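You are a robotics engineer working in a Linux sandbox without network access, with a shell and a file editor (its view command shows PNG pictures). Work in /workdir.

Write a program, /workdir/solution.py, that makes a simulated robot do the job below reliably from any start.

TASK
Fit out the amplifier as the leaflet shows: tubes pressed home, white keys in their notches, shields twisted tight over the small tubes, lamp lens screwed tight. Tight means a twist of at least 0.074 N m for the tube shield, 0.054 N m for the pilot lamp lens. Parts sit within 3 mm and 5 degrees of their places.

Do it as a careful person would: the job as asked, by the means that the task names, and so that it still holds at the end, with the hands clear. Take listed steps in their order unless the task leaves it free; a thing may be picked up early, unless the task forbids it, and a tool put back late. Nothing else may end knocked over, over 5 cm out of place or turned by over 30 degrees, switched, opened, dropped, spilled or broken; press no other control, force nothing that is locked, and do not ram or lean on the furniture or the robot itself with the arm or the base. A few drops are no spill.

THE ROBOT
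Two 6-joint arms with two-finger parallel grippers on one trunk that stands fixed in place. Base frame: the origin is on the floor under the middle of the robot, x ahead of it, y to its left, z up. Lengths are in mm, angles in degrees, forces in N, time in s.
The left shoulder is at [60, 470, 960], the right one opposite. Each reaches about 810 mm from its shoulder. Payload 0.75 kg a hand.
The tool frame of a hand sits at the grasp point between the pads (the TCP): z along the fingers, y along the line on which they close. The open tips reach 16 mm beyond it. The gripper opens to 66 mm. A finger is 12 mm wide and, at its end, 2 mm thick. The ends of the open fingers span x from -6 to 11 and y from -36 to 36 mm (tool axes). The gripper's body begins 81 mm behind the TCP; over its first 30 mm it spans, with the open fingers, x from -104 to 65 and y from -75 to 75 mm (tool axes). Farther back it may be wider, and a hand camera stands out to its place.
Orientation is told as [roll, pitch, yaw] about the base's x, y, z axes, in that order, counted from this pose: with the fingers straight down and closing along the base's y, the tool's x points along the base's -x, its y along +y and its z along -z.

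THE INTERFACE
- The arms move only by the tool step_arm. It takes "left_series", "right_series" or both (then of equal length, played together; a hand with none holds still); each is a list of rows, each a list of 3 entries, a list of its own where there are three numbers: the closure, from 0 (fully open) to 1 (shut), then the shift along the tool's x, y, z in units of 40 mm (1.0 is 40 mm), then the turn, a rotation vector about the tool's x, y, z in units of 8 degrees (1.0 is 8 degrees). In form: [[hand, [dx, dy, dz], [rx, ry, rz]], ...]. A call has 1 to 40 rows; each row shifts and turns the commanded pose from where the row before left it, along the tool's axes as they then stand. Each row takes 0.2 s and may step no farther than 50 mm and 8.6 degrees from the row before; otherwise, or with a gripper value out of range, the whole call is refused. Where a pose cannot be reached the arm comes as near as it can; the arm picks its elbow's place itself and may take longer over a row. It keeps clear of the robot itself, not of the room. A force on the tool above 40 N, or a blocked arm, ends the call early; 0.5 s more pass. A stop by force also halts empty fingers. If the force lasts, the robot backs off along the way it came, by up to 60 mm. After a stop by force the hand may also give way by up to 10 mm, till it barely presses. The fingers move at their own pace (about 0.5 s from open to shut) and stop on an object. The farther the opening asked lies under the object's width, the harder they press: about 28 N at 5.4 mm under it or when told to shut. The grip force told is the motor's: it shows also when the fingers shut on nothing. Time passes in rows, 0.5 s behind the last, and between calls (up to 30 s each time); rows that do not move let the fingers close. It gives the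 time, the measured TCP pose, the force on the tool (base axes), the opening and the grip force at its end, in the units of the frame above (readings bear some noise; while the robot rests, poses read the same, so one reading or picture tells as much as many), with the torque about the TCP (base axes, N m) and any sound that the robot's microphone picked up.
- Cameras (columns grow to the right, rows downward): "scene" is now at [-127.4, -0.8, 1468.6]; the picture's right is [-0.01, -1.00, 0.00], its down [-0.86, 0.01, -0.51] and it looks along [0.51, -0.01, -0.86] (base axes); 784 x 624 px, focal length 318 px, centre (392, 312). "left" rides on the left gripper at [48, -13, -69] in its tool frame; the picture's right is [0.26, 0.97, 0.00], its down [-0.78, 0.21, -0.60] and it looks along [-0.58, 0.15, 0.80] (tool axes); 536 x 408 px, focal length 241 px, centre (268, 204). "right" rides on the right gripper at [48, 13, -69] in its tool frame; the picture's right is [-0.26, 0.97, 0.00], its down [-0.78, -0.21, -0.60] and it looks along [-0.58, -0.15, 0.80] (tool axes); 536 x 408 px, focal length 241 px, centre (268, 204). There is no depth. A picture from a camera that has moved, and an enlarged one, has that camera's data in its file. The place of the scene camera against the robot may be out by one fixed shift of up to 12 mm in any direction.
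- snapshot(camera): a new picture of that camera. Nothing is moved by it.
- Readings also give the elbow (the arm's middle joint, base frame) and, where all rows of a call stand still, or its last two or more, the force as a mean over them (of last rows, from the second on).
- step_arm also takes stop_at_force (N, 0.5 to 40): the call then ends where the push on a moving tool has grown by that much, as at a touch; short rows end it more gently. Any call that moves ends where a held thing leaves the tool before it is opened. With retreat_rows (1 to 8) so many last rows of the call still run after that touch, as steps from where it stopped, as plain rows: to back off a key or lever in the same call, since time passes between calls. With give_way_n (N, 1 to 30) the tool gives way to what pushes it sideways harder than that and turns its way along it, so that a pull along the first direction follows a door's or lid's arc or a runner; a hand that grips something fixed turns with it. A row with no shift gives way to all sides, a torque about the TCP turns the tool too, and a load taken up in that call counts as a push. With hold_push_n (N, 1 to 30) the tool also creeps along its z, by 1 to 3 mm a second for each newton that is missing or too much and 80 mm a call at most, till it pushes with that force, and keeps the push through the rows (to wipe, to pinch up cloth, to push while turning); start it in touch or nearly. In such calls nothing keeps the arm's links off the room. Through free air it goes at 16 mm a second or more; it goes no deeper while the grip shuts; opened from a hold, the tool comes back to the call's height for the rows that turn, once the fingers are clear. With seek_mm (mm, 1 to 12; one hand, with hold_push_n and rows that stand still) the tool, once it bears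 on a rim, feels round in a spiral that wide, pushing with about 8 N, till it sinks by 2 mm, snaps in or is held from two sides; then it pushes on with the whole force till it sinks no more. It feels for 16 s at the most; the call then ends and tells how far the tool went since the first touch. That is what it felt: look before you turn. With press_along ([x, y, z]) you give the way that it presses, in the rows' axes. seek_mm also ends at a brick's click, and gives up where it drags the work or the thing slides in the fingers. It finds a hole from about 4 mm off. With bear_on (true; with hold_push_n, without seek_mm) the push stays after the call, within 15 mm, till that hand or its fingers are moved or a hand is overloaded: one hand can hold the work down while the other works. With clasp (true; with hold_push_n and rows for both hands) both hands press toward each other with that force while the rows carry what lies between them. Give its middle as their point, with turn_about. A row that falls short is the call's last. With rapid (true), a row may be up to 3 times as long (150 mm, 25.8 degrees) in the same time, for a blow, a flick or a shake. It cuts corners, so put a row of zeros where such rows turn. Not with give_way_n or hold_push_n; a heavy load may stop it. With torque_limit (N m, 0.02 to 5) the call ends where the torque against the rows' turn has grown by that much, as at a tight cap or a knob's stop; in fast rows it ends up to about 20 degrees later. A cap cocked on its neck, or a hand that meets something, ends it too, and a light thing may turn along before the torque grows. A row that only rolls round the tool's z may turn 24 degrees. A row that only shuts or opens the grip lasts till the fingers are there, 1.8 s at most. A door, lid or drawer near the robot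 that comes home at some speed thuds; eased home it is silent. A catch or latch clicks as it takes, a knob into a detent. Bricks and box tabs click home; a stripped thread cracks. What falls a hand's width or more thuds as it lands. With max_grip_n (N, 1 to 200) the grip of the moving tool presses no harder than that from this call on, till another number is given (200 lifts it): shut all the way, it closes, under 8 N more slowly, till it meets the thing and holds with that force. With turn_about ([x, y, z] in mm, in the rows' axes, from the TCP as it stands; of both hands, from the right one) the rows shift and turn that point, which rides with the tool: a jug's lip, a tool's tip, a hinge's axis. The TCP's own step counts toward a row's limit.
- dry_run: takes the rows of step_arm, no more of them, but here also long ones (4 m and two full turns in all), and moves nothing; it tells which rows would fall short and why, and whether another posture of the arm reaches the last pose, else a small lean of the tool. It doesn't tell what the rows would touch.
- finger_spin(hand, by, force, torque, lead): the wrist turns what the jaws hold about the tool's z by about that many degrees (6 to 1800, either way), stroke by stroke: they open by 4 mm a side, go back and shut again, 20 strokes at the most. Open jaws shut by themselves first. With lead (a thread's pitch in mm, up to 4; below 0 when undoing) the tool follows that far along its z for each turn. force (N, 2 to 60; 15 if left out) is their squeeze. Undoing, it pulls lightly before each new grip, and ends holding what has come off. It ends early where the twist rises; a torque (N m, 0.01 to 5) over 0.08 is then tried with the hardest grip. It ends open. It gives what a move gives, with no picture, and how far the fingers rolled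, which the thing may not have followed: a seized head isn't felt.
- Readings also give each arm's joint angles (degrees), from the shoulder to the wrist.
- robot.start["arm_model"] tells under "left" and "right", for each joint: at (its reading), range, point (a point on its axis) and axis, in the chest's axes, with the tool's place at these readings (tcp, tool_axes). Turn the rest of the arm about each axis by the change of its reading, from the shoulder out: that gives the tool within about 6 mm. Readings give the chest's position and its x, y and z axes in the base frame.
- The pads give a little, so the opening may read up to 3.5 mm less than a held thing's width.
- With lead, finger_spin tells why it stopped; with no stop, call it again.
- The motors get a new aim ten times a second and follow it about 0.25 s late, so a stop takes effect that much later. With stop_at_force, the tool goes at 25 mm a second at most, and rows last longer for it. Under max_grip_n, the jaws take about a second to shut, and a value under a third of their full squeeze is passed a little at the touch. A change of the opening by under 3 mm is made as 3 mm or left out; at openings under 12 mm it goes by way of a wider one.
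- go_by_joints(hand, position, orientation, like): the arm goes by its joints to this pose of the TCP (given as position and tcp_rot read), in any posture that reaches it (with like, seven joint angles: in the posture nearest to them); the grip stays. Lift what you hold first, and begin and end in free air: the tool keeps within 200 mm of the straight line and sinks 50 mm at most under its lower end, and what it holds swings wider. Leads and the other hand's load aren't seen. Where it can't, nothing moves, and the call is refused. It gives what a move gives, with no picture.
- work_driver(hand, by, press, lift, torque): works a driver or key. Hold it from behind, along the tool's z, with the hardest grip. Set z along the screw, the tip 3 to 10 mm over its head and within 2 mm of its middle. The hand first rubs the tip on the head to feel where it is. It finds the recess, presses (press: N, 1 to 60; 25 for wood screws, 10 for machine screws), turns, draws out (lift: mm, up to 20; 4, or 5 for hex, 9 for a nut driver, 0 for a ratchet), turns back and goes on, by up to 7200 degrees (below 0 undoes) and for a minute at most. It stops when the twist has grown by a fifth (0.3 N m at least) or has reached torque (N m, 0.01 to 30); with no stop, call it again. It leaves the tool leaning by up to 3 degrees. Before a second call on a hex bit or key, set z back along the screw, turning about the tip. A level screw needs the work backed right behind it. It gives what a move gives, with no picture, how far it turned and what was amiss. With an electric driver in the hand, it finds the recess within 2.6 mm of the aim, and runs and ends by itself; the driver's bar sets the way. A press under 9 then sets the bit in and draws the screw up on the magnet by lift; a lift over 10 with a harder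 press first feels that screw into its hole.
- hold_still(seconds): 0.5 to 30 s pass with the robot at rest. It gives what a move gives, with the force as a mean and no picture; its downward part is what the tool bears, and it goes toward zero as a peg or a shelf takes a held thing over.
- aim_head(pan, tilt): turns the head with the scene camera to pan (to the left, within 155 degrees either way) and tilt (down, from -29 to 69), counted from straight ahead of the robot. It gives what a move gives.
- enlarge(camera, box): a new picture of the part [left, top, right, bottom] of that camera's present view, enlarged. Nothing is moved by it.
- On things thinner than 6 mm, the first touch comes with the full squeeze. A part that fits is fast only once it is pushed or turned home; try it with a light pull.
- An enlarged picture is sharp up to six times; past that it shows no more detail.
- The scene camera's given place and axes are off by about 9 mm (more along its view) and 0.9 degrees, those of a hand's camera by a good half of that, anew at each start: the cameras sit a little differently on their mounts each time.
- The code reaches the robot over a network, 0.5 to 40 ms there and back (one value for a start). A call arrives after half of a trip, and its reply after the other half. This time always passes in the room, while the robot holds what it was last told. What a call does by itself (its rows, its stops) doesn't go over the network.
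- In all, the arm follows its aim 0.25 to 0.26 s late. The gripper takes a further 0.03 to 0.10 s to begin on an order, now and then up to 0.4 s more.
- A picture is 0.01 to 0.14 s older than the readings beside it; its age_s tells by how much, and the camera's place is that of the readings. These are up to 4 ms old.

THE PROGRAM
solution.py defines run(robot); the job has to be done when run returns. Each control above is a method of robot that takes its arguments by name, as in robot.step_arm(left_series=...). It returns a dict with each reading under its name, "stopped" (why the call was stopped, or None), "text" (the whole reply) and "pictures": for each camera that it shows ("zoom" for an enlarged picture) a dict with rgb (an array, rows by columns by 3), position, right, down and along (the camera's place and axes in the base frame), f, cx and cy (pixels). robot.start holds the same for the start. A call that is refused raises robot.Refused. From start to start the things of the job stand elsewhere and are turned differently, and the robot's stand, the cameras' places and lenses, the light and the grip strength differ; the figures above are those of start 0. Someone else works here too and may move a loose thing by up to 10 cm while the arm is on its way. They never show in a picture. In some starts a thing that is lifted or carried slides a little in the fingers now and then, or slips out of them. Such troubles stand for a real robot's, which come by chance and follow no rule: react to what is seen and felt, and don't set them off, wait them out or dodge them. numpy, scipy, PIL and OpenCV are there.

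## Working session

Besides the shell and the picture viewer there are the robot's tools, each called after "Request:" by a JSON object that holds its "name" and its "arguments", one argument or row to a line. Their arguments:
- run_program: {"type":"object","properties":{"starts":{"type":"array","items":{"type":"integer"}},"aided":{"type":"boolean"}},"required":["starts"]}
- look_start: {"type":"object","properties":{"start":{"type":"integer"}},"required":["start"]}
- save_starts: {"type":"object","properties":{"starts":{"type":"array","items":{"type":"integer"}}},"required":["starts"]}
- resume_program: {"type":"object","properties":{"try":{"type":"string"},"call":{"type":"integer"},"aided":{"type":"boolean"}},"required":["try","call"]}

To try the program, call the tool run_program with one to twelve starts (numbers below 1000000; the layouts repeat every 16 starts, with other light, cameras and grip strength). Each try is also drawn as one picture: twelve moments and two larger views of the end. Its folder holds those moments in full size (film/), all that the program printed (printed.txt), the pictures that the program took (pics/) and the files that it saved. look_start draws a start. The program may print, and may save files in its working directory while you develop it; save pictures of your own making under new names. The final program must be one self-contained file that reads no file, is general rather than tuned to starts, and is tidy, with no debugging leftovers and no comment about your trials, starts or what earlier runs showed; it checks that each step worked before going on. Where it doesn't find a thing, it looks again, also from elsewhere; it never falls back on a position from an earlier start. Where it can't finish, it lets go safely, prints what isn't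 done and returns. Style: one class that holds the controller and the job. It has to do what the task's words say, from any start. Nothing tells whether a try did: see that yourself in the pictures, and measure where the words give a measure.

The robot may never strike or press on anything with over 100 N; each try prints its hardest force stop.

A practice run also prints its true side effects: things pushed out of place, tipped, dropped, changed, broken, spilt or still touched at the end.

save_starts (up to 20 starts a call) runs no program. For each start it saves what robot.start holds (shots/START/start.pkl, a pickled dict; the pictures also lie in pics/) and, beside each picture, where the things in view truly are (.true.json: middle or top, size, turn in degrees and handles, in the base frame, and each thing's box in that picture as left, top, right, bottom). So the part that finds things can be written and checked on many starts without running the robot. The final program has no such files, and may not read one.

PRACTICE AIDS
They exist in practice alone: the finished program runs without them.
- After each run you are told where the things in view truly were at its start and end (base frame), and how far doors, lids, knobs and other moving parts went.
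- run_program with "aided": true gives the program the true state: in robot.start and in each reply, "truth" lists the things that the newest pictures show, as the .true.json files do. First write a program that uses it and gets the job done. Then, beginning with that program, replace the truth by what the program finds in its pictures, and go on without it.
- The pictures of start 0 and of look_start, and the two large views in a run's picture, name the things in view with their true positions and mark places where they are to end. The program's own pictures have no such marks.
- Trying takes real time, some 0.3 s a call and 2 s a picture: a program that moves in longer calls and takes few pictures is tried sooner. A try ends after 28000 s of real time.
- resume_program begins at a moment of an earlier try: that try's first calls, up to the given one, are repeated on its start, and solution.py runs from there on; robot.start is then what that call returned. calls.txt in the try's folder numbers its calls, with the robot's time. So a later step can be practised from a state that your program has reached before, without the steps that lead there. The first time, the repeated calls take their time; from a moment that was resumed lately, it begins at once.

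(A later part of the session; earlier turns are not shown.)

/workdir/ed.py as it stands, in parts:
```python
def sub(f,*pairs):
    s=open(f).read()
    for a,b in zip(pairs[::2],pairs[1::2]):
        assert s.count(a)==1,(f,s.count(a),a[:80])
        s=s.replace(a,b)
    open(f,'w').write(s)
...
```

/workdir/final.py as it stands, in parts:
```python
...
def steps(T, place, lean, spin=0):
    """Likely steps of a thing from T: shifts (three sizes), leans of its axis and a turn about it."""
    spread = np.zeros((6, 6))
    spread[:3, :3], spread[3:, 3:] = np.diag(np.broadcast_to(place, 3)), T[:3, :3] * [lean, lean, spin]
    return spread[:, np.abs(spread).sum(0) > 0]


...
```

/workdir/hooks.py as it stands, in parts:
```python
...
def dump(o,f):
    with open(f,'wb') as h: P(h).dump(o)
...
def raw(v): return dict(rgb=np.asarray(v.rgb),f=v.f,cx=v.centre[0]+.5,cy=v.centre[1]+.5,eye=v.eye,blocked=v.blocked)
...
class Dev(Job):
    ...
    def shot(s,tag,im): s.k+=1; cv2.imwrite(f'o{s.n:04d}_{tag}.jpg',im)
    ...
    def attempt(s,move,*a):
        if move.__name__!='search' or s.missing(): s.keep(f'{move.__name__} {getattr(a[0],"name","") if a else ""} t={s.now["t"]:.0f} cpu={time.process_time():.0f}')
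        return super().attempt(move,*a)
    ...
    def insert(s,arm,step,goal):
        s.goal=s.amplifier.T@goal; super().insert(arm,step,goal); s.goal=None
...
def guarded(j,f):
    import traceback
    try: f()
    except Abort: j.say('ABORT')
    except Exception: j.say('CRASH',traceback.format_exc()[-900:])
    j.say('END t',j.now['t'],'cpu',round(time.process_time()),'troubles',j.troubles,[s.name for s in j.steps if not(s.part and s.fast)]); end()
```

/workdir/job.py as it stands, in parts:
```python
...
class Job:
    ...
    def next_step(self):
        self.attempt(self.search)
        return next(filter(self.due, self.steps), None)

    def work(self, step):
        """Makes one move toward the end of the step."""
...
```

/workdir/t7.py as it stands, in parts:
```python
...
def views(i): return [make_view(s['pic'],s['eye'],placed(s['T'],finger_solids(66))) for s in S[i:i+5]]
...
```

```bash
cd /workdir && cat hooks.py && cat parts.py
```

```text
"""Development harness: logging, pictures with overlays, state for resumes."""
import sys; sys.path.insert(0,'/workdir')
import pickle, time, os, io
import job, geo, parts, plan
from job import *
np.set_printoptions(precision=1,suppress=True,linewidth=220)
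KINDS={k.name:k for k in (POWER,RECTIFIER,SMALL,SHIELD,LENS,HOLDER,BOARD,AMPLIFIER)}
class P(pickle.Pickler):
    def persistent_id(s,o): return o.name if isinstance(o,Bag) and KINDS.get(getattr(o,'name',None)) is o else None
class U(pickle.Unpickler):
    def persistent_load(s,n): return KINDS[n]
def dump(o,f):
    with open(f,'wb') as h: P(h).dump(o)
def load(f): return U(open(f,'rb')).load()
def overlay(v,model,T,im=None,col=(0,255,0)):
    if im is None: im=(255*(np.asarray(v.rgb)[...,::-1]/255.)**.75).astype(np.uint8).copy()
    for u in pixels(v,apply(T,visible_marks(v,model,T)[0][:,:3])): cv2.circle(im,(int(round(u[0])),int(round(u[1]))),1,col,-1)
    return im
def raw(v): return dict(rgb=np.asarray(v.rgb),f=v.f,cx=v.centre[0]+.5,cy=v.centre[1]+.5,eye=v.eye,blocked=v.blocked)
def cooked(d): return make_view(d,d['eye'],d['blocked'])
class Abort(BaseException): pass
class Dev(Job):
    n=0; k=0; verbose=1
    def say(s,*a): print(f'[{s.n}]',*a,flush=True)
    limit=2200; troubles=0; most=8
    def call(s,name,**kw):
        if s.n>s.limit or s.troubles>s.most: raise Abort()
        try: r=super().call(name,**kw)
        except s.robot.Refused as e: s.say('REFUSED',name,str(e)[:200],np.array(kw.get('like',0)),np.array(kw.get('position',0)),s.now['left_joint angles'],s.now['right_joint angles']); raise
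        finally: s.n+=1
        if r.get('stopped'): s.say('  stop:',name,str(r['stopped'])[:110])
        if r.get('heard'): s.say('  heard:',r['heard'])
        return r
    def keep(s,tag=''):
        dump({k:v for k,v in vars(s).items() if k not in("robot","now","him") and not callable(v)},f'state_{s.n}.pkl'); s.say('STATE',tag)
    def restore(s,f): vars(s).update(load(f))
    def shot(s,tag,im): s.k+=1; cv2.imwrite(f'o{s.n:04d}_{tag}.jpg',im)
    def force(s,arm): return f"F{np.array(s.now[arm.side+'_wrist_force'])} M{s.now[arm.side+'_wrist_torque']} w{s.width(arm)} g{s.now[arm.side+'_gripper_force']}"
    def attempt(s,move,*a):
        if move.__name__!='search' or s.missing(): s.keep(f'{move.__name__} {getattr(a[0],"name","") if a else ""} t={s.now["t"]:.0f} cpu={time.process_time():.0f}')
        return super().attempt(move,*a)
    def report(s,t):
        import traceback
        if isinstance(t,Trouble): print('Trouble:',t)
        else: s.say('EXCEPTION',traceback.format_exc()[-900:])
    def uncover(s,step): s.say('uncover',step.name,step.part.turned); super().uncover(step)
    def recover(s): s.troubles+=1; s.say('recover'); s.goal=None; super().recover()
    def survey(s):
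        v=super().survey(); s.say('survey amp',s.amplifier.T[:2,3],round(heading(s.amplifier.T[:3,0]),1),[b.T[:2,3].round() for b in s.slabs]); s.shot('survey',np.asarray(v.rgb)[...,::-1]); return v
    def move_amplifier(s,T): s.say('AMP MOVED',gap(s.amplifier.T,T)); super().move_amplifier(T)
    def offset_on_seat(s,step):
        part=step.part; h=None; n=len(FITS)
        try: h=super().offset_on_seat(step); return h
        finally:
            fs=[f for f in FITS[n:] if getattr(f,'model',None) is part.kind]
            if fs:
                f=max(fs,key=lambda f:f.score); T=raised(part.T,h[0])@turn(2,h[1]) if h is not None else f.T
                s.say('key' if part.kind.keyed else 'height',step.name,h,step.fast,f'm{f.match:.2f}/{f.count:.0f}',gap(part.T,f.T)[[0,1,3,4]],s.truth(part.kind,T)); im=overlay(f.views[0],part.kind,f.T)
                if part.kind.keyed and h is not None: overlay(f.views[0],KEY,f.T@turn(2,h[1]-gap(part.T,f.T)[5]),im,(0,0,255))
                s.shot('height',im)
    def tighten(s,step,arm,stroke):
        s.say('tighten',step.name,arm.side,5*len(stroke)-5,f'tilt{angle_between(stroke[0,:3,2],-UP):.0f}'); s.twisting=stroke[0]
        try: super().tighten(step,arm,stroke)
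        finally: s.twisting=None; s.say('  turned',round(step.part.turned),step.fast)
    twisting=None
    def seek(s,arm): t=s.now['t']; super().seek(arm); s.say('  seek',round(s.now['t']-t),s.goal is not None and gap(s.goal,s.held(arm)))
    def learn(s,arm,view,q):
        T=true_pose(arm.side,q,arm.error); n=len(FITS); seen=super().learn(arm,view,q); f=FITS[n]
        if s.verbose>1 or seen is None or arm.part: s.say('  learn',arm.side,f'm{f.match:.2f} n{f.count:.0f}',None if seen is None else gap(T,seen))
        if arm.part: s.shot('align',overlay(view,AMPLIFIER,f.T,s.him,(255,255,0)))
        return seen
    def see_hold(s,arm,view):
        G=arm.grasp; H=s.hand(arm); n=len(FITS); super().see_hold(arm,view)
        s.say('  hold',' '.join(f'{(f.match-.15)*f.count:.0f}' for f in FITS[n:]),gap(np.eye(4),G@inv(arm.grasp)),s.truth(arm.part.kind,H@inv(arm.grasp)))
        s.him=overlay(view,arm.part.kind,H@inv(arm.grasp)); dump((raw(view),arm.part.kind,H,G),f'hold_{s.n}.pkl')
        if arm.part.key_seen: overlay(view,KEY,H@inv(arm.grasp),s.him,(0,0,255))
        s.shot('hold',s.him)
    def follow_part(s,arm,part,spread):
        T=part.T; n=len(FITS)
        try: super().follow_part(arm,part,spread)
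        finally:
            f=FITS[n]; s.say('  follow',f'm{f.match:.2f}/{f.count:.0f}',middle(part.kind,f.T)-middle(part.kind,T),s.truth(part.kind,f.T)); s.shot('follow',overlay(f.views[0],part.kind,f.T))
    def inspect(s,place):
        LAST[:]=[],None; ok=super().inspect(place); views,found=LAST; part=found if ok else None
        if not views: s.say('inspect',place.round(),'no views'); return ok
        dump(([dict(raw(v),rgb=cv2.imencode('.png',np.asarray(v.rgb))[1]) for v in views],place,s.slabs),f'inspect_{s.n}.pkl')
        s.say('inspect',place.round(),len(views),*((found.kind.name,f'm{found.merit:.0f} l{found.lead:.0f}',middle(found.kind,found.T).round(),f'tilt{angle_between(found.T[:3,2],UP):.0f}') if found else ()),'' if part else 'REJECT',*(['key',round(heading(-part.T[:3,0])),part.key_seen] if part and part.kind.keyed and upright(part.T) else []),s.truth(part.kind,part.T) if part else '')
        ims=[overlay(v,found.kind,found.T) if found else np.asarray(v.rgb)[...,::-1] for v in views]
        if part and part.key_seen: [overlay(v,KEY,part.T,im,(0,0,255)) for v,im in zip(views,ims)]
        s.shot('inspect',np.hstack([cv2.resize(im,(536,408)) for im in ims])); LAST[:]=[],None
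        return ok
    def slide(s,m):
        b=s.holder_slid.copy(); s.say('slide',m.arm.side,f'cost {m.cost:.0f}',m.way); super().slide(m); s.say('slid',s.holder_slid-b)
    def take(s,part,m):
        s.say('take',part.kind.name,m.arm.side,f'cost {m.first:.0f}/{m.cost:.0f} {"END " if abs(m.grasp[2,1])>.7 else ""}depth{abs((inv(m.grasp)@[0,0,m.grasp[2,3],1])[2]):.0f} beta{angle_between(m.grasp[:3,2],-UP):.0f} cam{"^" if m.grasp[2,0]>0 else "v"} slack{m.slack} ->', 'seat' if m.final else 'stand' if upright(m.goal) else 'lie')
        super().take(part,m); s.say('  took',s.force(m.arm),gap(m.grasp,m.arm.grasp))
    def drag(s,part,m):
        s.say('drag',part.kind.name,m.arm.side,f'cost {m.cost:.0f}',m.way,'from',middle(part.kind,part.T)); super().drag(part,m)
    def insert(s,arm,step,goal):
        s.goal=s.amplifier.T@goal; super().insert(arm,step,goal); s.goal=None
    goal=None
    def send(s,arm,aims,**kw): s.aims=aims; return super().send(arm,aims,**kw)
    def truth(s,kind,T):
        ts=[t for t in s.now.get('truth') or [] if kind.name.split()[0] in t['name'] and 'board' not in t['name']]; c=[t for t in s.now.get('truth') or [] if 'chassis' in t['name']]
        if c: s.M=s.amplifier.T@inv(shift(*c[0]['centre'][:2],TABLE+DECK)@turn(2,c[0]['yaw']+90)@shift(6,0,0)); s.dyaw=heading(s.M[:3,0])
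        if not ts or s.M is None: return ''
        t=min(ts,key=lambda t:np.linalg.norm(apply(s.M,t['centre'])-middle(kind,T)))
        return f"| true-est {apply(s.M,t['centre'])-middle(kind,T)} tilt {t['tilt']}/{angle_between(T[:3,2],UP):.0f}"+(f" key{wrapped(t['yaw']+90+s.dyaw-heading(T[:3,0])):.0f}" if getattr(kind,'keyed',0) and upright(T) else '')
    M=None
    def follow(s,arm,poses,push=0,**kw):
        q0=s.joints(arm); L=arm.leads.copy(); r=super().follow(arm,poses,push,**kw); q=s.joints(arm)
        tg=[true_joints(arm.side,inv(arm.drift)@T,arm.error) for T in poses[-2:]]
        with open('moves.pkl','ab') as h: pickle.dump(dict(n=s.n,side=arm.side,q0=q0,tg=tg,q=q,L=L,aims=s.aims,push=push,free=kw.get('free',True),stop=r,held=bool(arm.part),miss=gap(poses[-1],s.hand(arm)),F=s.now[arm.side+'_wrist_force'],M=s.now[arm.side+'_wrist_torque']),h)
        if s.goal is not None and arm.part and gap(s.goal,s.hand(arm)@inv(arm.grasp))[2]<20 and not kw.get('free',not push): s.verbose and s.say(f'   p{push}',gap(s.goal,s.hand(arm)@inv(arm.grasp)),s.force(arm))
        if s.twisting is not None and 'torque_limit' in kw: s.say('   stroke',gap(poses[0],true_pose(arm.side,q0,arm.error))[:3],round(gap(true_pose(arm.side,q0,arm.error),s.hand(arm))[5]),s.force(arm))
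        return r
FITS=[]; LAST=[None,None]
_fit=geo.fit
def fit(views,*a,**k):
    f=_fit(views,*a,**k); f.views=views; f.model=a[0]; FITS.append(f)
    for g in FITS[-16:-9]: g.views=None
    return f
job.fit=fit
_fk=parts.fit_key
def fit_key(v,T):
    T=_fk(v,T); FITS.append(Bag(T=T,match=.15+merit(v[0],KEY,T),count=1,score=0,views=v)); return T
job.fit_key=fit_key
_identify=parts.identify
def identify(views,*a):
    r=_identify(views,*a); LAST[:]=views,r; return r
job.identify=identify
def moves(f):
    out=[]
    with open(f,'rb') as h:
        while True:
            try: out.append(pickle.load(h))
            except EOFError: return out
def brief(r): return ' / '.join(l for l in r['text'].split('\n') if not any(k in l for k in('left_','right_','chest','head pan','joint','truth')))[:500]
def true_of(j,kind,T):
    j.call('snapshot',camera='scene'); return j.truth(kind,T)
def resume(robot,f):
    j=Dev(robot); j.restore('/workdir/runs/'+f); return j
def end(): print('.'+' '*1500+'.')
def guarded(j,f):
    import traceback
    try: f()
    except Abort: j.say('ABORT')
    except Exception: j.say('CRASH',traceback.format_exc()[-900:])
    j.say('END t',j.now['t'],'cpu',round(time.process_time()),'troubles',j.troubles,[s.name for s in j.steps if not(s.part and s.fast)]); end()
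from geo import *

# ---------------------------------------------------------------- the loose things
# A part's frame: z up along its axis from the face on which it is seated, the white key toward -x.
# thread: degrees from its first catch to tight; entry: how far above its seat it can first touch.


def lathe_edges(eye, profile, sharp=()):
    """Outline and sharp rims of a turned body whose profile lists (radius, z) from the bottom up."""
    r, z = np.array(profile, float).T
    out_r, out_z = np.diff(z), -np.diff(r)
    away, toward = np.hypot(*eye[:2]), np.arctan2(eye[1], eye[0])
    lead = out_r * r[:-1] - out_z * (eye[2] - z[:-1])
    marks = [np.zeros((0, 6))]
    for k in range(len(r) - 1):
        if k:
            rim = circle(r[k], z[k], n=32)
            below, above = (out_r[j] * (rim[:, :2] @ eye[:2]) / r[k] > lead[j] for j in (k - 1, k))
            marks.append(rim[below | above if k in sharp else below != above])
        if abs(lead[k]) < abs(out_r[k]) * away:
            for a in toward + np.array([1, -1]) * np.arccos(lead[k] / (out_r[k] * away)):
                ends = [(r[j] * np.cos(a), r[j] * np.sin(a), z[j]) for j in (k, k + 1)]
                marks.append(segment(*ends, int(np.hypot(out_r[k], out_z[k]) / 2.5) + 1))
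    return np.vstack(marks)


def lathe_points(profile):
    return np.vstack([ring(r * 1.02, z) for r, z in profile])


def disc(radius, z0, z1):
    return [(0, z0), (radius, z0), (radius, z1), (0, z1)]


def facing(eye, radius, heights, angles=(-40, 0, 40)):
    """Points on the side of an upright cylinder that faces the eye."""
    a = np.radians(heading(eye) + np.array(angles))
    return np.vstack([np.c_[radius * np.cos(a), radius * np.sin(a), np.full(len(a), z)] for z in heights])


def surround(eye, radius, z0, z1):
    """Points that appear just outside an upright cylinder."""
    centre = UP * (z0 + z1) / 2
    sight = unit(eye - centre)
    across = unit(np.cross(UP, sight))
    half = (z1 - z0) / 2 * np.hypot(*sight[:2]) + radius * abs(sight[2])
    offsets = np.r_[grid((-radius - 4, radius + 4), np.linspace(-0.7, 0.7, 5) * half, [0]),
                    grid(np.array([-0.5, 0, 0.5]) * radius, (-half - 4, half + 4), [0])]
    return centre + offsets @ np.array([across, np.cross(sight, across), sight])


def dome(radius, z0, top):
    return [(0, z0)] + [(radius * np.cos(a), z0 + (top - z0) * np.sin(a)) for a in (0, 0.5, 1.0)] + [(0, top)]


def part_kind(marks, opaque, **facts):
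    """A kind of part. Its rough model has more marks, which help to recognise it but would bias a fine fit."""
    def model(rough):
        return Bag(marks=lambda eye: [np.vstack(rows) for rows in marks(eye, rough)], opaque=opaque)

    return Bag(**vars(model(False)), rough=model(True), **facts)


def tube_kind(name, glass, mica, micas, top, pins, base_tones=None):
    foot, girth = (25.4, 15.9) if base_tones else (0, glass)
    cap = dome(glass, top - 0.72 * glass - 1, top)
    bodies = [disc(mica, z - 0.3, z + 0.3) for z in micas] + [cap]
    base = [(0, 0), (girth, 0), (girth, 24), (14.6, foot), (0, foot)]

    def marks(eye, rough):
        edges = [lathe_edges(eye, body) for body in bodies] + [lathe_edges(eye, [(glass, foot), (glass, cap[0][1])])]
        edges += [segment(p + UP * (pins[1] + 1), p + UP * (0 if foot else 5), 5) for p in facing(eye, pins[0] - 1, [0], (-60, -25, 0, 25, 60))]
        plate = facing(eye, mica / 2, np.linspace(micas[0] + 3, micas[1] - 2, 6), (-60, 0, 60))
        getter, outside = facing(eye, glass * 1.03, cap[0][1] + np.array([0.5, 2.5])), surround(eye, girth, 0, top)
        tones = [spots(plate, {SOOT: 0.3, DARK: 0.4}), spots(getter, {WOOD: -0.6}), spots(outside, {SOOT: -0.6, DARK: -0.4})]
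        if foot:
            edges.append(lathe_edges(eye, base, (1,)))
            tones.append(spots(facing(eye, girth + 0.4, (4, 9, 15, 21), (-50, -17, 17, 50)), base_tones))
        if rough:
            legs = facing(eye, pins[0] - 1, np.array([0.2, 0.5, 0.8]) * pins[1], (-60, 0, 60))
            edges.append(lathe_edges(eye, [(0.65 * mica, z) for z in micas]))
            tones += [spots(np.r_[plate, getter, ring(0.6 * glass, top - 0.7, n=6), legs], {GLOSS: 1, GAUDY: -1.5}),
                      spots(legs, {PALE: 0.5}), spots(outside, {WOOD: 0.6, GLOSS: -1, GAUDY: -1.5})]
        return edges, tones

    opaque = [hull(lathe_points(body)) for body in bodies + [base] * (foot > 0)]
    pieces = [lathe_points([(glass, foot)] + cap[1:]), lathe_points(disc(pins[0], pins[1], 0))] + [lathe_points(base)] * (foot > 0)
    return part_kind(marks, opaque, name=name, pieces=pieces, radius=glass, girth=girth, low=pins[1], top=top,
                     keyed=foot > 0, thread=0, entry=-pins[1])


def shield_kind():
    can = [(0, 0), (13.6, 0), (13.2, 3.4), (13.2, 58), (11.5, 60), (0, 60)]

    def marks(eye, rough):
        skin, outside = facing(eye, 13.7, np.linspace(5, 55, 7)), surround(eye, 13.4, 0, 60)
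        edges, tones = [lathe_edges(eye, can, (1, 4))], [spots(skin, {PALE: 0.4}), spots(outside, {PALE: -0.7})]
        for radius, z, count in [(11.85, -0.1, 28)] * int(eye[2] < 0) + [(4.9, 60.1, 16)] * int(eye[2] > 60):
            edges.append(circle(radius, z, n=count))
            tones.append(spots(ring(radius / 2, z, n=count // 4), {DARK: 1.2}))
        if rough:
            edges += [segment(p + 6 * UP, p + 54 * UP, 8) for p in facing(eye, 13.5, [0], (-50, -25, 0, 25, 50))]
            tones += [spots(skin, {LIGHT: 0.5, GLOSS: 0.4, GAUDY: -1.5}), spots(outside, {LIGHT: -0.9, GAUDY: -2})]
        return edges, tones

    return part_kind(marks, [hull(lathe_points(can)) + [0, 0, 0, 0.3]], name="shield", pieces=[lathe_points(can)],
                     radius=13.2, girth=13.4, low=0, top=60, keyed=False, thread=90, entry=57)


def lens_kind():
    collar, jewel = disc(9.3, 0, 11.9), [(0, 11.9), (7.85, 11.9), (7.25, 14.6), (4.6, 17.2), (0, 18)]

    def marks(eye, rough):
        edges = [lathe_edges(eye, collar, (1, 2)), lathe_edges(eye, jewel, (1,))]
        tones = [spots(np.r_[ring(7.6, 14.4), ring(4.7, 17.6, n=6)], {AMBER: 2 + rough}), spots(facing(eye, 9.6, (3, 8)), {AMBER: -1})]
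        if eye[2] < 0:
            edges.append(circle(4.5, -0.1, n=16))
            tones += [spots(ring(2.5, -0.1, n=6), {DARK: 1}), spots(ring(7, -0.1), {PALE: 0.5})]
        return edges * (1 + rough), tones

    return part_kind(marks, [hull(lathe_points(p)) for p in (collar, jewel)], name="lens", pieces=[lathe_points(collar[1:3] + jewel[2:])],
                     radius=9.3, girth=9.3, low=0, top=18, keyed=False, thread=1080, entry=10)


def box_edges(x, y, z, counts):
    corner = grid(x, y, z)
    return np.vstack([segment(corner[i], corner[i | k], counts[k // 2]) for i in range(8) for k in (1, 2, 4) if not i & k])


def key_model():
    """The white key of a big tube: a bar that is lighter than the base beside it."""
    box = (-19.75, -15.9), (-2.7, 2.7), (0.7, 22)
    edges, heights = box_edges(*box, (8, 3, 2)), np.linspace(4, 18, 8)
    covered, beside = (facing(np.array([-1, 0, 0]), 16.3, heights, angles) for angles in ((-3, 3), (-30, 30)))
    white = np.r_[grid([-20], (-1.2, 1.2), heights), grid([-18], (-3, 3), heights)]

    def marks(eye, rough):
        if not rough:
            return [edges], [spots(white, {DARK: -0.6, RED: -0.2})]
        in_front = float(abs(heading(-eye)) < 60)
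        return [edges], [spots(covered + 20 * unit(eye - covered), {DARK: -in_front}), spots(beside, {DARK: in_front})]

    return part_kind(marks, [block(*box), hull(drum(16.2, 0, 25)), hull(drum(14.5, 25, 60))])


def slab_kind(name, half_x, half_y, height, holes=(), wooden=1):
    box = (-half_x, half_x), (-half_y, half_y), (0, height)
    face = grid(np.linspace(-0.9, 0.9, 6) * half_x, np.linspace(-0.95, 0.95, 10) * half_y, [height + 0.5])
    edges = np.vstack([box_edges(*box, (3, half_y // 3, half_x // 3))] + [circle(r, height, at) for r, at in holes])
    around = box_edges((-half_x - 9, half_x + 9), (-half_y - 9, half_y + 9), (height, height + 1), (0, 5, 4))[:, :3]
    tones = np.vstack([spots(face, {WOOD: 0.5 * wooden}), spots(around, {WOOD: 0.5})])
    return Bag(name=name, marks=lambda eye: (edges, tones), opaque=[block(*box)], pieces=[grid(*box)], top=height, low=0)


POWER = tube_kind("power tube", 14.45, 12.5, (31.4, 61.9), 78, (9.8, -11), {DARK: 0.7, RED: -2, GAUDY: -1.5})
RECTIFIER = tube_kind("rectifier", 14.45, 12.5, (31.4, 49.9), 66, (9.8, -11), {RED: 2.5})
SMALL = tube_kind("small tube", 10.5, 9.0, (7.3, 34.7), 47, (5.6, -7))
SHIELD, LENS, KEY = shield_kind(), lens_kind(), key_model()
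HOLES = [(10.3, (27.5, y)) for y in (70, 0, -70)] + [(6.6, (-32, y)) for y in (70, 0, -70)]
HOLDER, BOARD = slab_kind("holder", 60, 105, 19, HOLES), slab_kind("board", 60, 85, 9, wooden=-1)
PARTS = [POWER, RECTIFIER, SMALL, SHIELD, LENS]
for _kind in (*PARTS, HOLDER, BOARD):
    _kind.solids = [hull(points) for points in _kind.pieces]


def middle(kind, T):
    return apply(T, [[0, 0, (kind.low + kind.top) / 2]])[..., 0, :]


def lying(kind, direction, lean=90):
    """Pose of a part about its middle, with its top leaning toward the direction."""
    return turn(2, direction) @ turn(1, lean) @ shift(0, 0, -(kind.low + kind.top) / 2)


def steps(T, place, lean, spin=0):
    """Likely steps of a thing from T: shifts (three sizes), leans of its axis and a turn about it."""
    spread = np.zeros((6, 6))
    spread[:3, :3], spread[3:, 3:] = np.diag(np.broadcast_to(place, 3)), T[:3, :3] * [lean, lean, spin]
    return spread[:, np.abs(spread).sum(0) > 0]


def merit(view, model, T, level=-1, slack=0):
    """Evidence for the model at T, less what marks gather by chance; the view may be out by the slack (mm)."""
    marks, offsets = visible_marks(view, model, T), np.linspace(-slack, slack, 5 if slack else 1)
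    poses = shift(*view.eye[:3, :3] @ grid(offsets, offsets, [0]).T) @ T
    return evidence(view, marks, poses, level).max() - 0.15 * full_score(marks)


def scan(view, model, attitudes, places, level, keep, apart=12):
    """The best few poses of the model among all attitudes at all places."""
    found = []
    cells = np.floor(places[:, :2] / 160).astype(int)
    for cell in np.unique(cells, axis=0):
        near = places[(cells == cell).all(1)]
        for attitude in attitudes:
            T = shift(*near.mean(0)) @ attitude
            marks = [m[::2] for m in model.marks(apply(inv(T), view.eye[:3, 3]))]
            marks = [m[~hidden(m[:, :3], apply(inv(T), view.eye[:3, 3]), model.opaque)] for m in marks]
            poses = shift(*near.T) @ attitude
            score = evidence(view, marks, poses, level)
            for _ in range(3):
                i = np.argmax(score)
                found.append((score[i], poses[i], near[i]))
                score[np.linalg.norm(near - near[i], axis=1) < apart] = -np.inf
    best = []
    for _, T, place in sorted(found, key=lambda f: -f[0]):
        if all(np.linalg.norm(place - p) > apart or angle_between(T[:3, 2], B[:3, 2]) > 50 for B, p in best):
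            best.append((T, place))
            if len(best) == keep:
                break
    return [T for T, _ in best]


def mosaic(tiles):
    """Enlarged pictures of one camera view as one picture."""
    cx, cy = (max(t[key] for t in tiles) for key in ("cx", "cy"))
    size = [int(max(c - t[key] + t["rgb"].shape[axis] for t in tiles)) for c, key, axis in ((cx, "cx", 1), (cy, "cy", 0))]
    rgb = np.zeros((size[1], size[0], 3), np.uint8)
    for t in tiles:
        offset = np.array([[1, 0, cx - t["cx"]], [0, 1, cy - t["cy"]]])
        cv2.warpAffine(np.asarray(t["rgb"], np.uint8), offset, size, rgb, cv2.INTER_NEAREST, cv2.BORDER_TRANSPARENT)
    return dict(tiles[0], rgb=rgb, cx=cx, cy=cy)


def find_amplifier(view, level_camera):
    """The amplifier's pose. As it stands level on the table, it can serve to correct the camera's height and lean."""
    places = grid(np.arange(380, 780, 8), np.arange(-300, 300, 8), [TABLE + DECK])
    places = where_shown(view, places - [12, 0, 0], view.tones[GREEN] > 0) + [12, 0, 0]
    if not len(places):
        return None
    T = scan(view, AMPLIFIER, turn(2, np.arange(-30, 31, 3)), places, 0, 1)[0]
    found = fit([view], AMPLIFIER, T, steps(T, (8, 8, 12 * level_camera), 1.2 * level_camera, 2))
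    level = shift(*found.T[:2, 3], TABLE + DECK) @ turn(2, heading(found.T[:3, 0]))
    eye = level @ inv(found.T) @ view.eye
    back = shift(*(view.eye - eye)[:2, 3], 0)
    view.eye = back @ eye
    return back @ level if found.match > 0.3 else None


def find_slab(view, kind):
    places = grid(np.arange(300, 740, 6), np.arange(-600, 600, 6), [TABLE])
    places = places[in_view(view, places + UP * kind.top)]
    found = [fit([view], kind, T, steps(T, (4, 4, 0), 0, 3), rounds=2)
             for T in scan(view, kind, turn(2, np.arange(-36, 37, 4)), places, 0, 6, 25)]
    return max(found, key=lambda f: f.score)


def upright(T):
    return T[2, 2] > 0.8


def lowest(kind, T):
    return apply(T, np.vstack(kind.pieces))[:, 2].min()


def footing(slabs, kind, T, eye, floor):
    """Slides a part along the line of sight until it rests on the floor, on the board or in one of the holder's holes."""
    centre = middle(kind, T)

    def resting(height):
        return shift(*((centre - eye) * (height - lowest(kind, T)) / (centre - eye)[2])) @ T

    for slab in slabs:
        sunk = slab.kind is HOLDER and upright(T)
        P = resting(TABLE + slab.kind.top + kind.low * sunk)
        at = apply(inv(slab.T), middle(kind, P))
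        if floor == TABLE and (np.abs(at[:2]) < slab.kind.pieces[0][-1, :2]).all() and (sunk or slab.kind is BOARD):
            return P
    return resting(floor)


def guess_parts(view, kind, area, slabs, floor, keep, leaning=False):
    """Likely poses of a kind in one view; the area lists places (x, y) over a floor of that height."""
    near, slack = ((2 * int(mm * view.scale) + 1,) * 2 for mm in (1.5, 6))
    cue = cv2.dilate(cv2.blur(view.tones[AMBER] if kind is LENS else -view.tones[WOOD], near), np.ones(slack, np.uint8)) > 0.3
    around, found = np.arange(0, 360, 30 if kind is LENS else 10), []
    standing = np.r_[[lying(kind, 0, 0)], lying(kind, around[::6], 25)[:6 * leaning]]
    fallen = np.vstack([lying(kind, around, lean) for lean in ((90, 137) if kind is LENS else (90,))])  # the lens can rest on its jewel
    for height, attitudes in ((kind.girth + 3, fallen), ((kind.top - kind.low) / 2 + 6, standing)):
        places = where_shown(view, np.c_[area, np.full(len(area), floor + height)], cue)
        found += scan(view, kind.rough, attitudes, places, int(view.scale < 2), keep)
    found = [fit([view], kind.rough, T, steps(T, (2.5, 2.5, 0), 5), middle(kind, T), (1, 2, 2), 60, 3).T for T in found]
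    return [Bag(kind=kind, T=footing(slabs, kind, T, view.eye[:3, 3], floor)) for T in found]


def outline(thing):
    return apply(thing.T, np.vstack(thing.kind.pieces))


def shadow(view, part):
    """The solid that covers all that a part, with some room round it, takes up in the view."""
    return hull(np.r_[outline(part), 0.75 * outline(part) + 0.25 * view.eye[:3, 3]]) - [0, 0, 0, np.interp(view.eye[2, 3], (1000, 1400), (1.5, 4))]


def end_for_end(kind, T):
    return T @ shift(0, 0, kind.low + kind.top) @ turn(0, 180)


def squared(kind, T):
    """The nearest pose in which the part stands exactly upright or lies exactly level."""
    axis = UP if upright(T) else unit(T[:3, 2] * [1, 1, 0])
    return moved(T, np.r_[0, 0, 0, unit(np.cross(T[:3, 2], axis)) * angle_between(T[:3, 2], axis)], middle(kind, T))


def identify(views, place, slabs, floor, expected):
    """The part that close views show near the place, with its merit per view and its lead over the pose turned end for end."""
    area = place[:2] + grid(*[np.arange(-45, 46, 3)] * 2)

    def refined(kind, T, samples=120, lean=4):
        T = fit(views, kind, T, steps(T, (2, 2, 3), lean), middle(kind, T), (0, 1, 2, 3), samples, 3).T
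        fine, rough = (np.mean(np.sort([merit(view, model, T, slack=1.2) for view in views])[len(views) > 2:]) for model in (kind, kind.rough))
        doubt = 4 * max(TABLE - 4 - lowest(kind, T), 0) + 10 * (kind not in expected)
        return Bag(kind=kind, T=T, fine=fine - doubt, merit=rough)

    def best_of(fits):
        return max(fits, key=lambda f: f.fine + f.merit / 2)

    guesses = [g for kind in PARTS for view in views[-2:] for g in guess_parts(view, kind, area, slabs, floor, 2, True)]
    guesses.sort(key=lambda g: -sum(merit(view, g.kind.rough, g.T, 1) for view in views))
    if not guesses:
        return None
    best = best_of(refined(g.kind, g.T, 60) for g in guesses[:10] + [g for g in guesses[10:] if g.kind is LENS][:3])
    best, lead = best_of([best, refined(best.kind, best.T)]), np.inf
    if not upright(best.T):
        other = best_of(refined(best.kind, end_for_end(best.kind, best.T) @ shift(0, 0, z)) for z in (-4, 0, 4))
        best, lead = best_of([best, other]), abs(best.fine - other.fine) * len(views)
    if upright(best.T) or best.kind is LENS:
        square = refined(best.kind, squared(best.kind, best.T), lean=0)
        best = square if square.fine > 0.75 * best.fine else best
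    best.lead = lead
    return best


def faces_key(view, T, within):
    return abs(heading(-apply(inv(T), view.eye[:3, 3]))) < within


def fit_key(views, T):
    return fit(views, KEY, T, steps(T, 0.3, 0, 4), levels=(1, 2, 3, 3), samples=48).T


def find_key(views, T):
    """The tube's pose turned to where its key is seen best, and whether that is beyond doubt."""
    angles = np.arange(0, 360, 4)
    merits = np.array([sum(merit(view, KEY.rough, P, 1) for view in views) for P in T @ turn(2, angles)])
    rival = merits[np.abs(wrapped(angles - angles[np.argmax(merits)])) > 30].max()
    T = fit_key(views, T @ turn(2, angles[np.argmax(merits)]))
    return T, merits.max() > max(rival, 0) + 14 and any(faces_key(view, T, 48) for view in views)
```

```bash
cd /workdir && cat stub.py lg.sh ed.py && ./py - <<'E'
from ed import *
sub('hooks.py',"""                s.shot('height',im)
""","""                s.shot('height',im)
                if part.kind.keyed: dump((raw(f.views[0]),part.kind,part.T,step.fast,[t for t in s.now.get('truth') or []],s.amplifier.T),f'key_{s.n}.pkl')
""")
E
cat > solution.py <<'E'
import sys; sys.path.insert(0,'/workdir')
from hooks import *
def run(robot):
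    j=Dev(robot)
    def f():
        j.attempt(j.prepare)
        for s in j.steps: s.moves=s.setbacks=0
        while (step:=j.next_step()) and step is not j.steps[3]:
            j.work(step)
    guarded(j,f)
E
```

```text
import sys; sys.path.insert(0,'/workdir')
from hooks import *
def run(robot):
    j=Dev(robot); guarded(j,j.run)
#!/bin/bash
# usage: lg.sh run from to  (brief log) ; V=1 for all lines, I=1 to keep good inspections
f=runs/$1/printed.txt
if [ -z "$V" ]; then flt='STATE\|  follow\|  hold\|  learn\|  took\|\]    p\|  stroke\|survey amp\|recover\|torque grew\|heard: snap\|^$\|^ \|^\. \|\] height'; else flt='STATE\|^$\|torque grew\|^\. '; fi
if [ -z "$I$V" ]; then flt="$flt"'\|inspect .* 2 [a-z ]* m\([5-9][0-9]\|1[0-9][0-9]\) '; fi
grep -v "$flt" $f | awk -v a=${2:-0} -v b=${3:-99999} '{ if (match($0,/^\[[0-9]+\]/)) n=substr($0,2,RLENGTH-2)+0; if (n>=a && n<=b) print }' | sed 's/| true-est/|/; s/  */ /g; s/\[ /[/g; s/\. / /g; s/\.\]/]/g; s/slack14 //; s/ linf//; s/camv //; s/ tube / /' | cut -c1-${W:-120}
def sub(f,*pairs):
    s=open(f).read()
    for a,b in zip(pairs[::2],pairs[1::2]):
        assert s.count(a)==1,(f,s.count(a),a[:80])
        s=s.replace(a,b)
    open(f,'w').write(s)
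def block(f,start,end,new):
    s=open(f).read(); assert s.count(start)==1,(s.count(start),start)
    i=s.index(start); j=s.index(end,i+1) if end else len(s)
    open(f,'w').write(s[:i]+new+s[j:])
```

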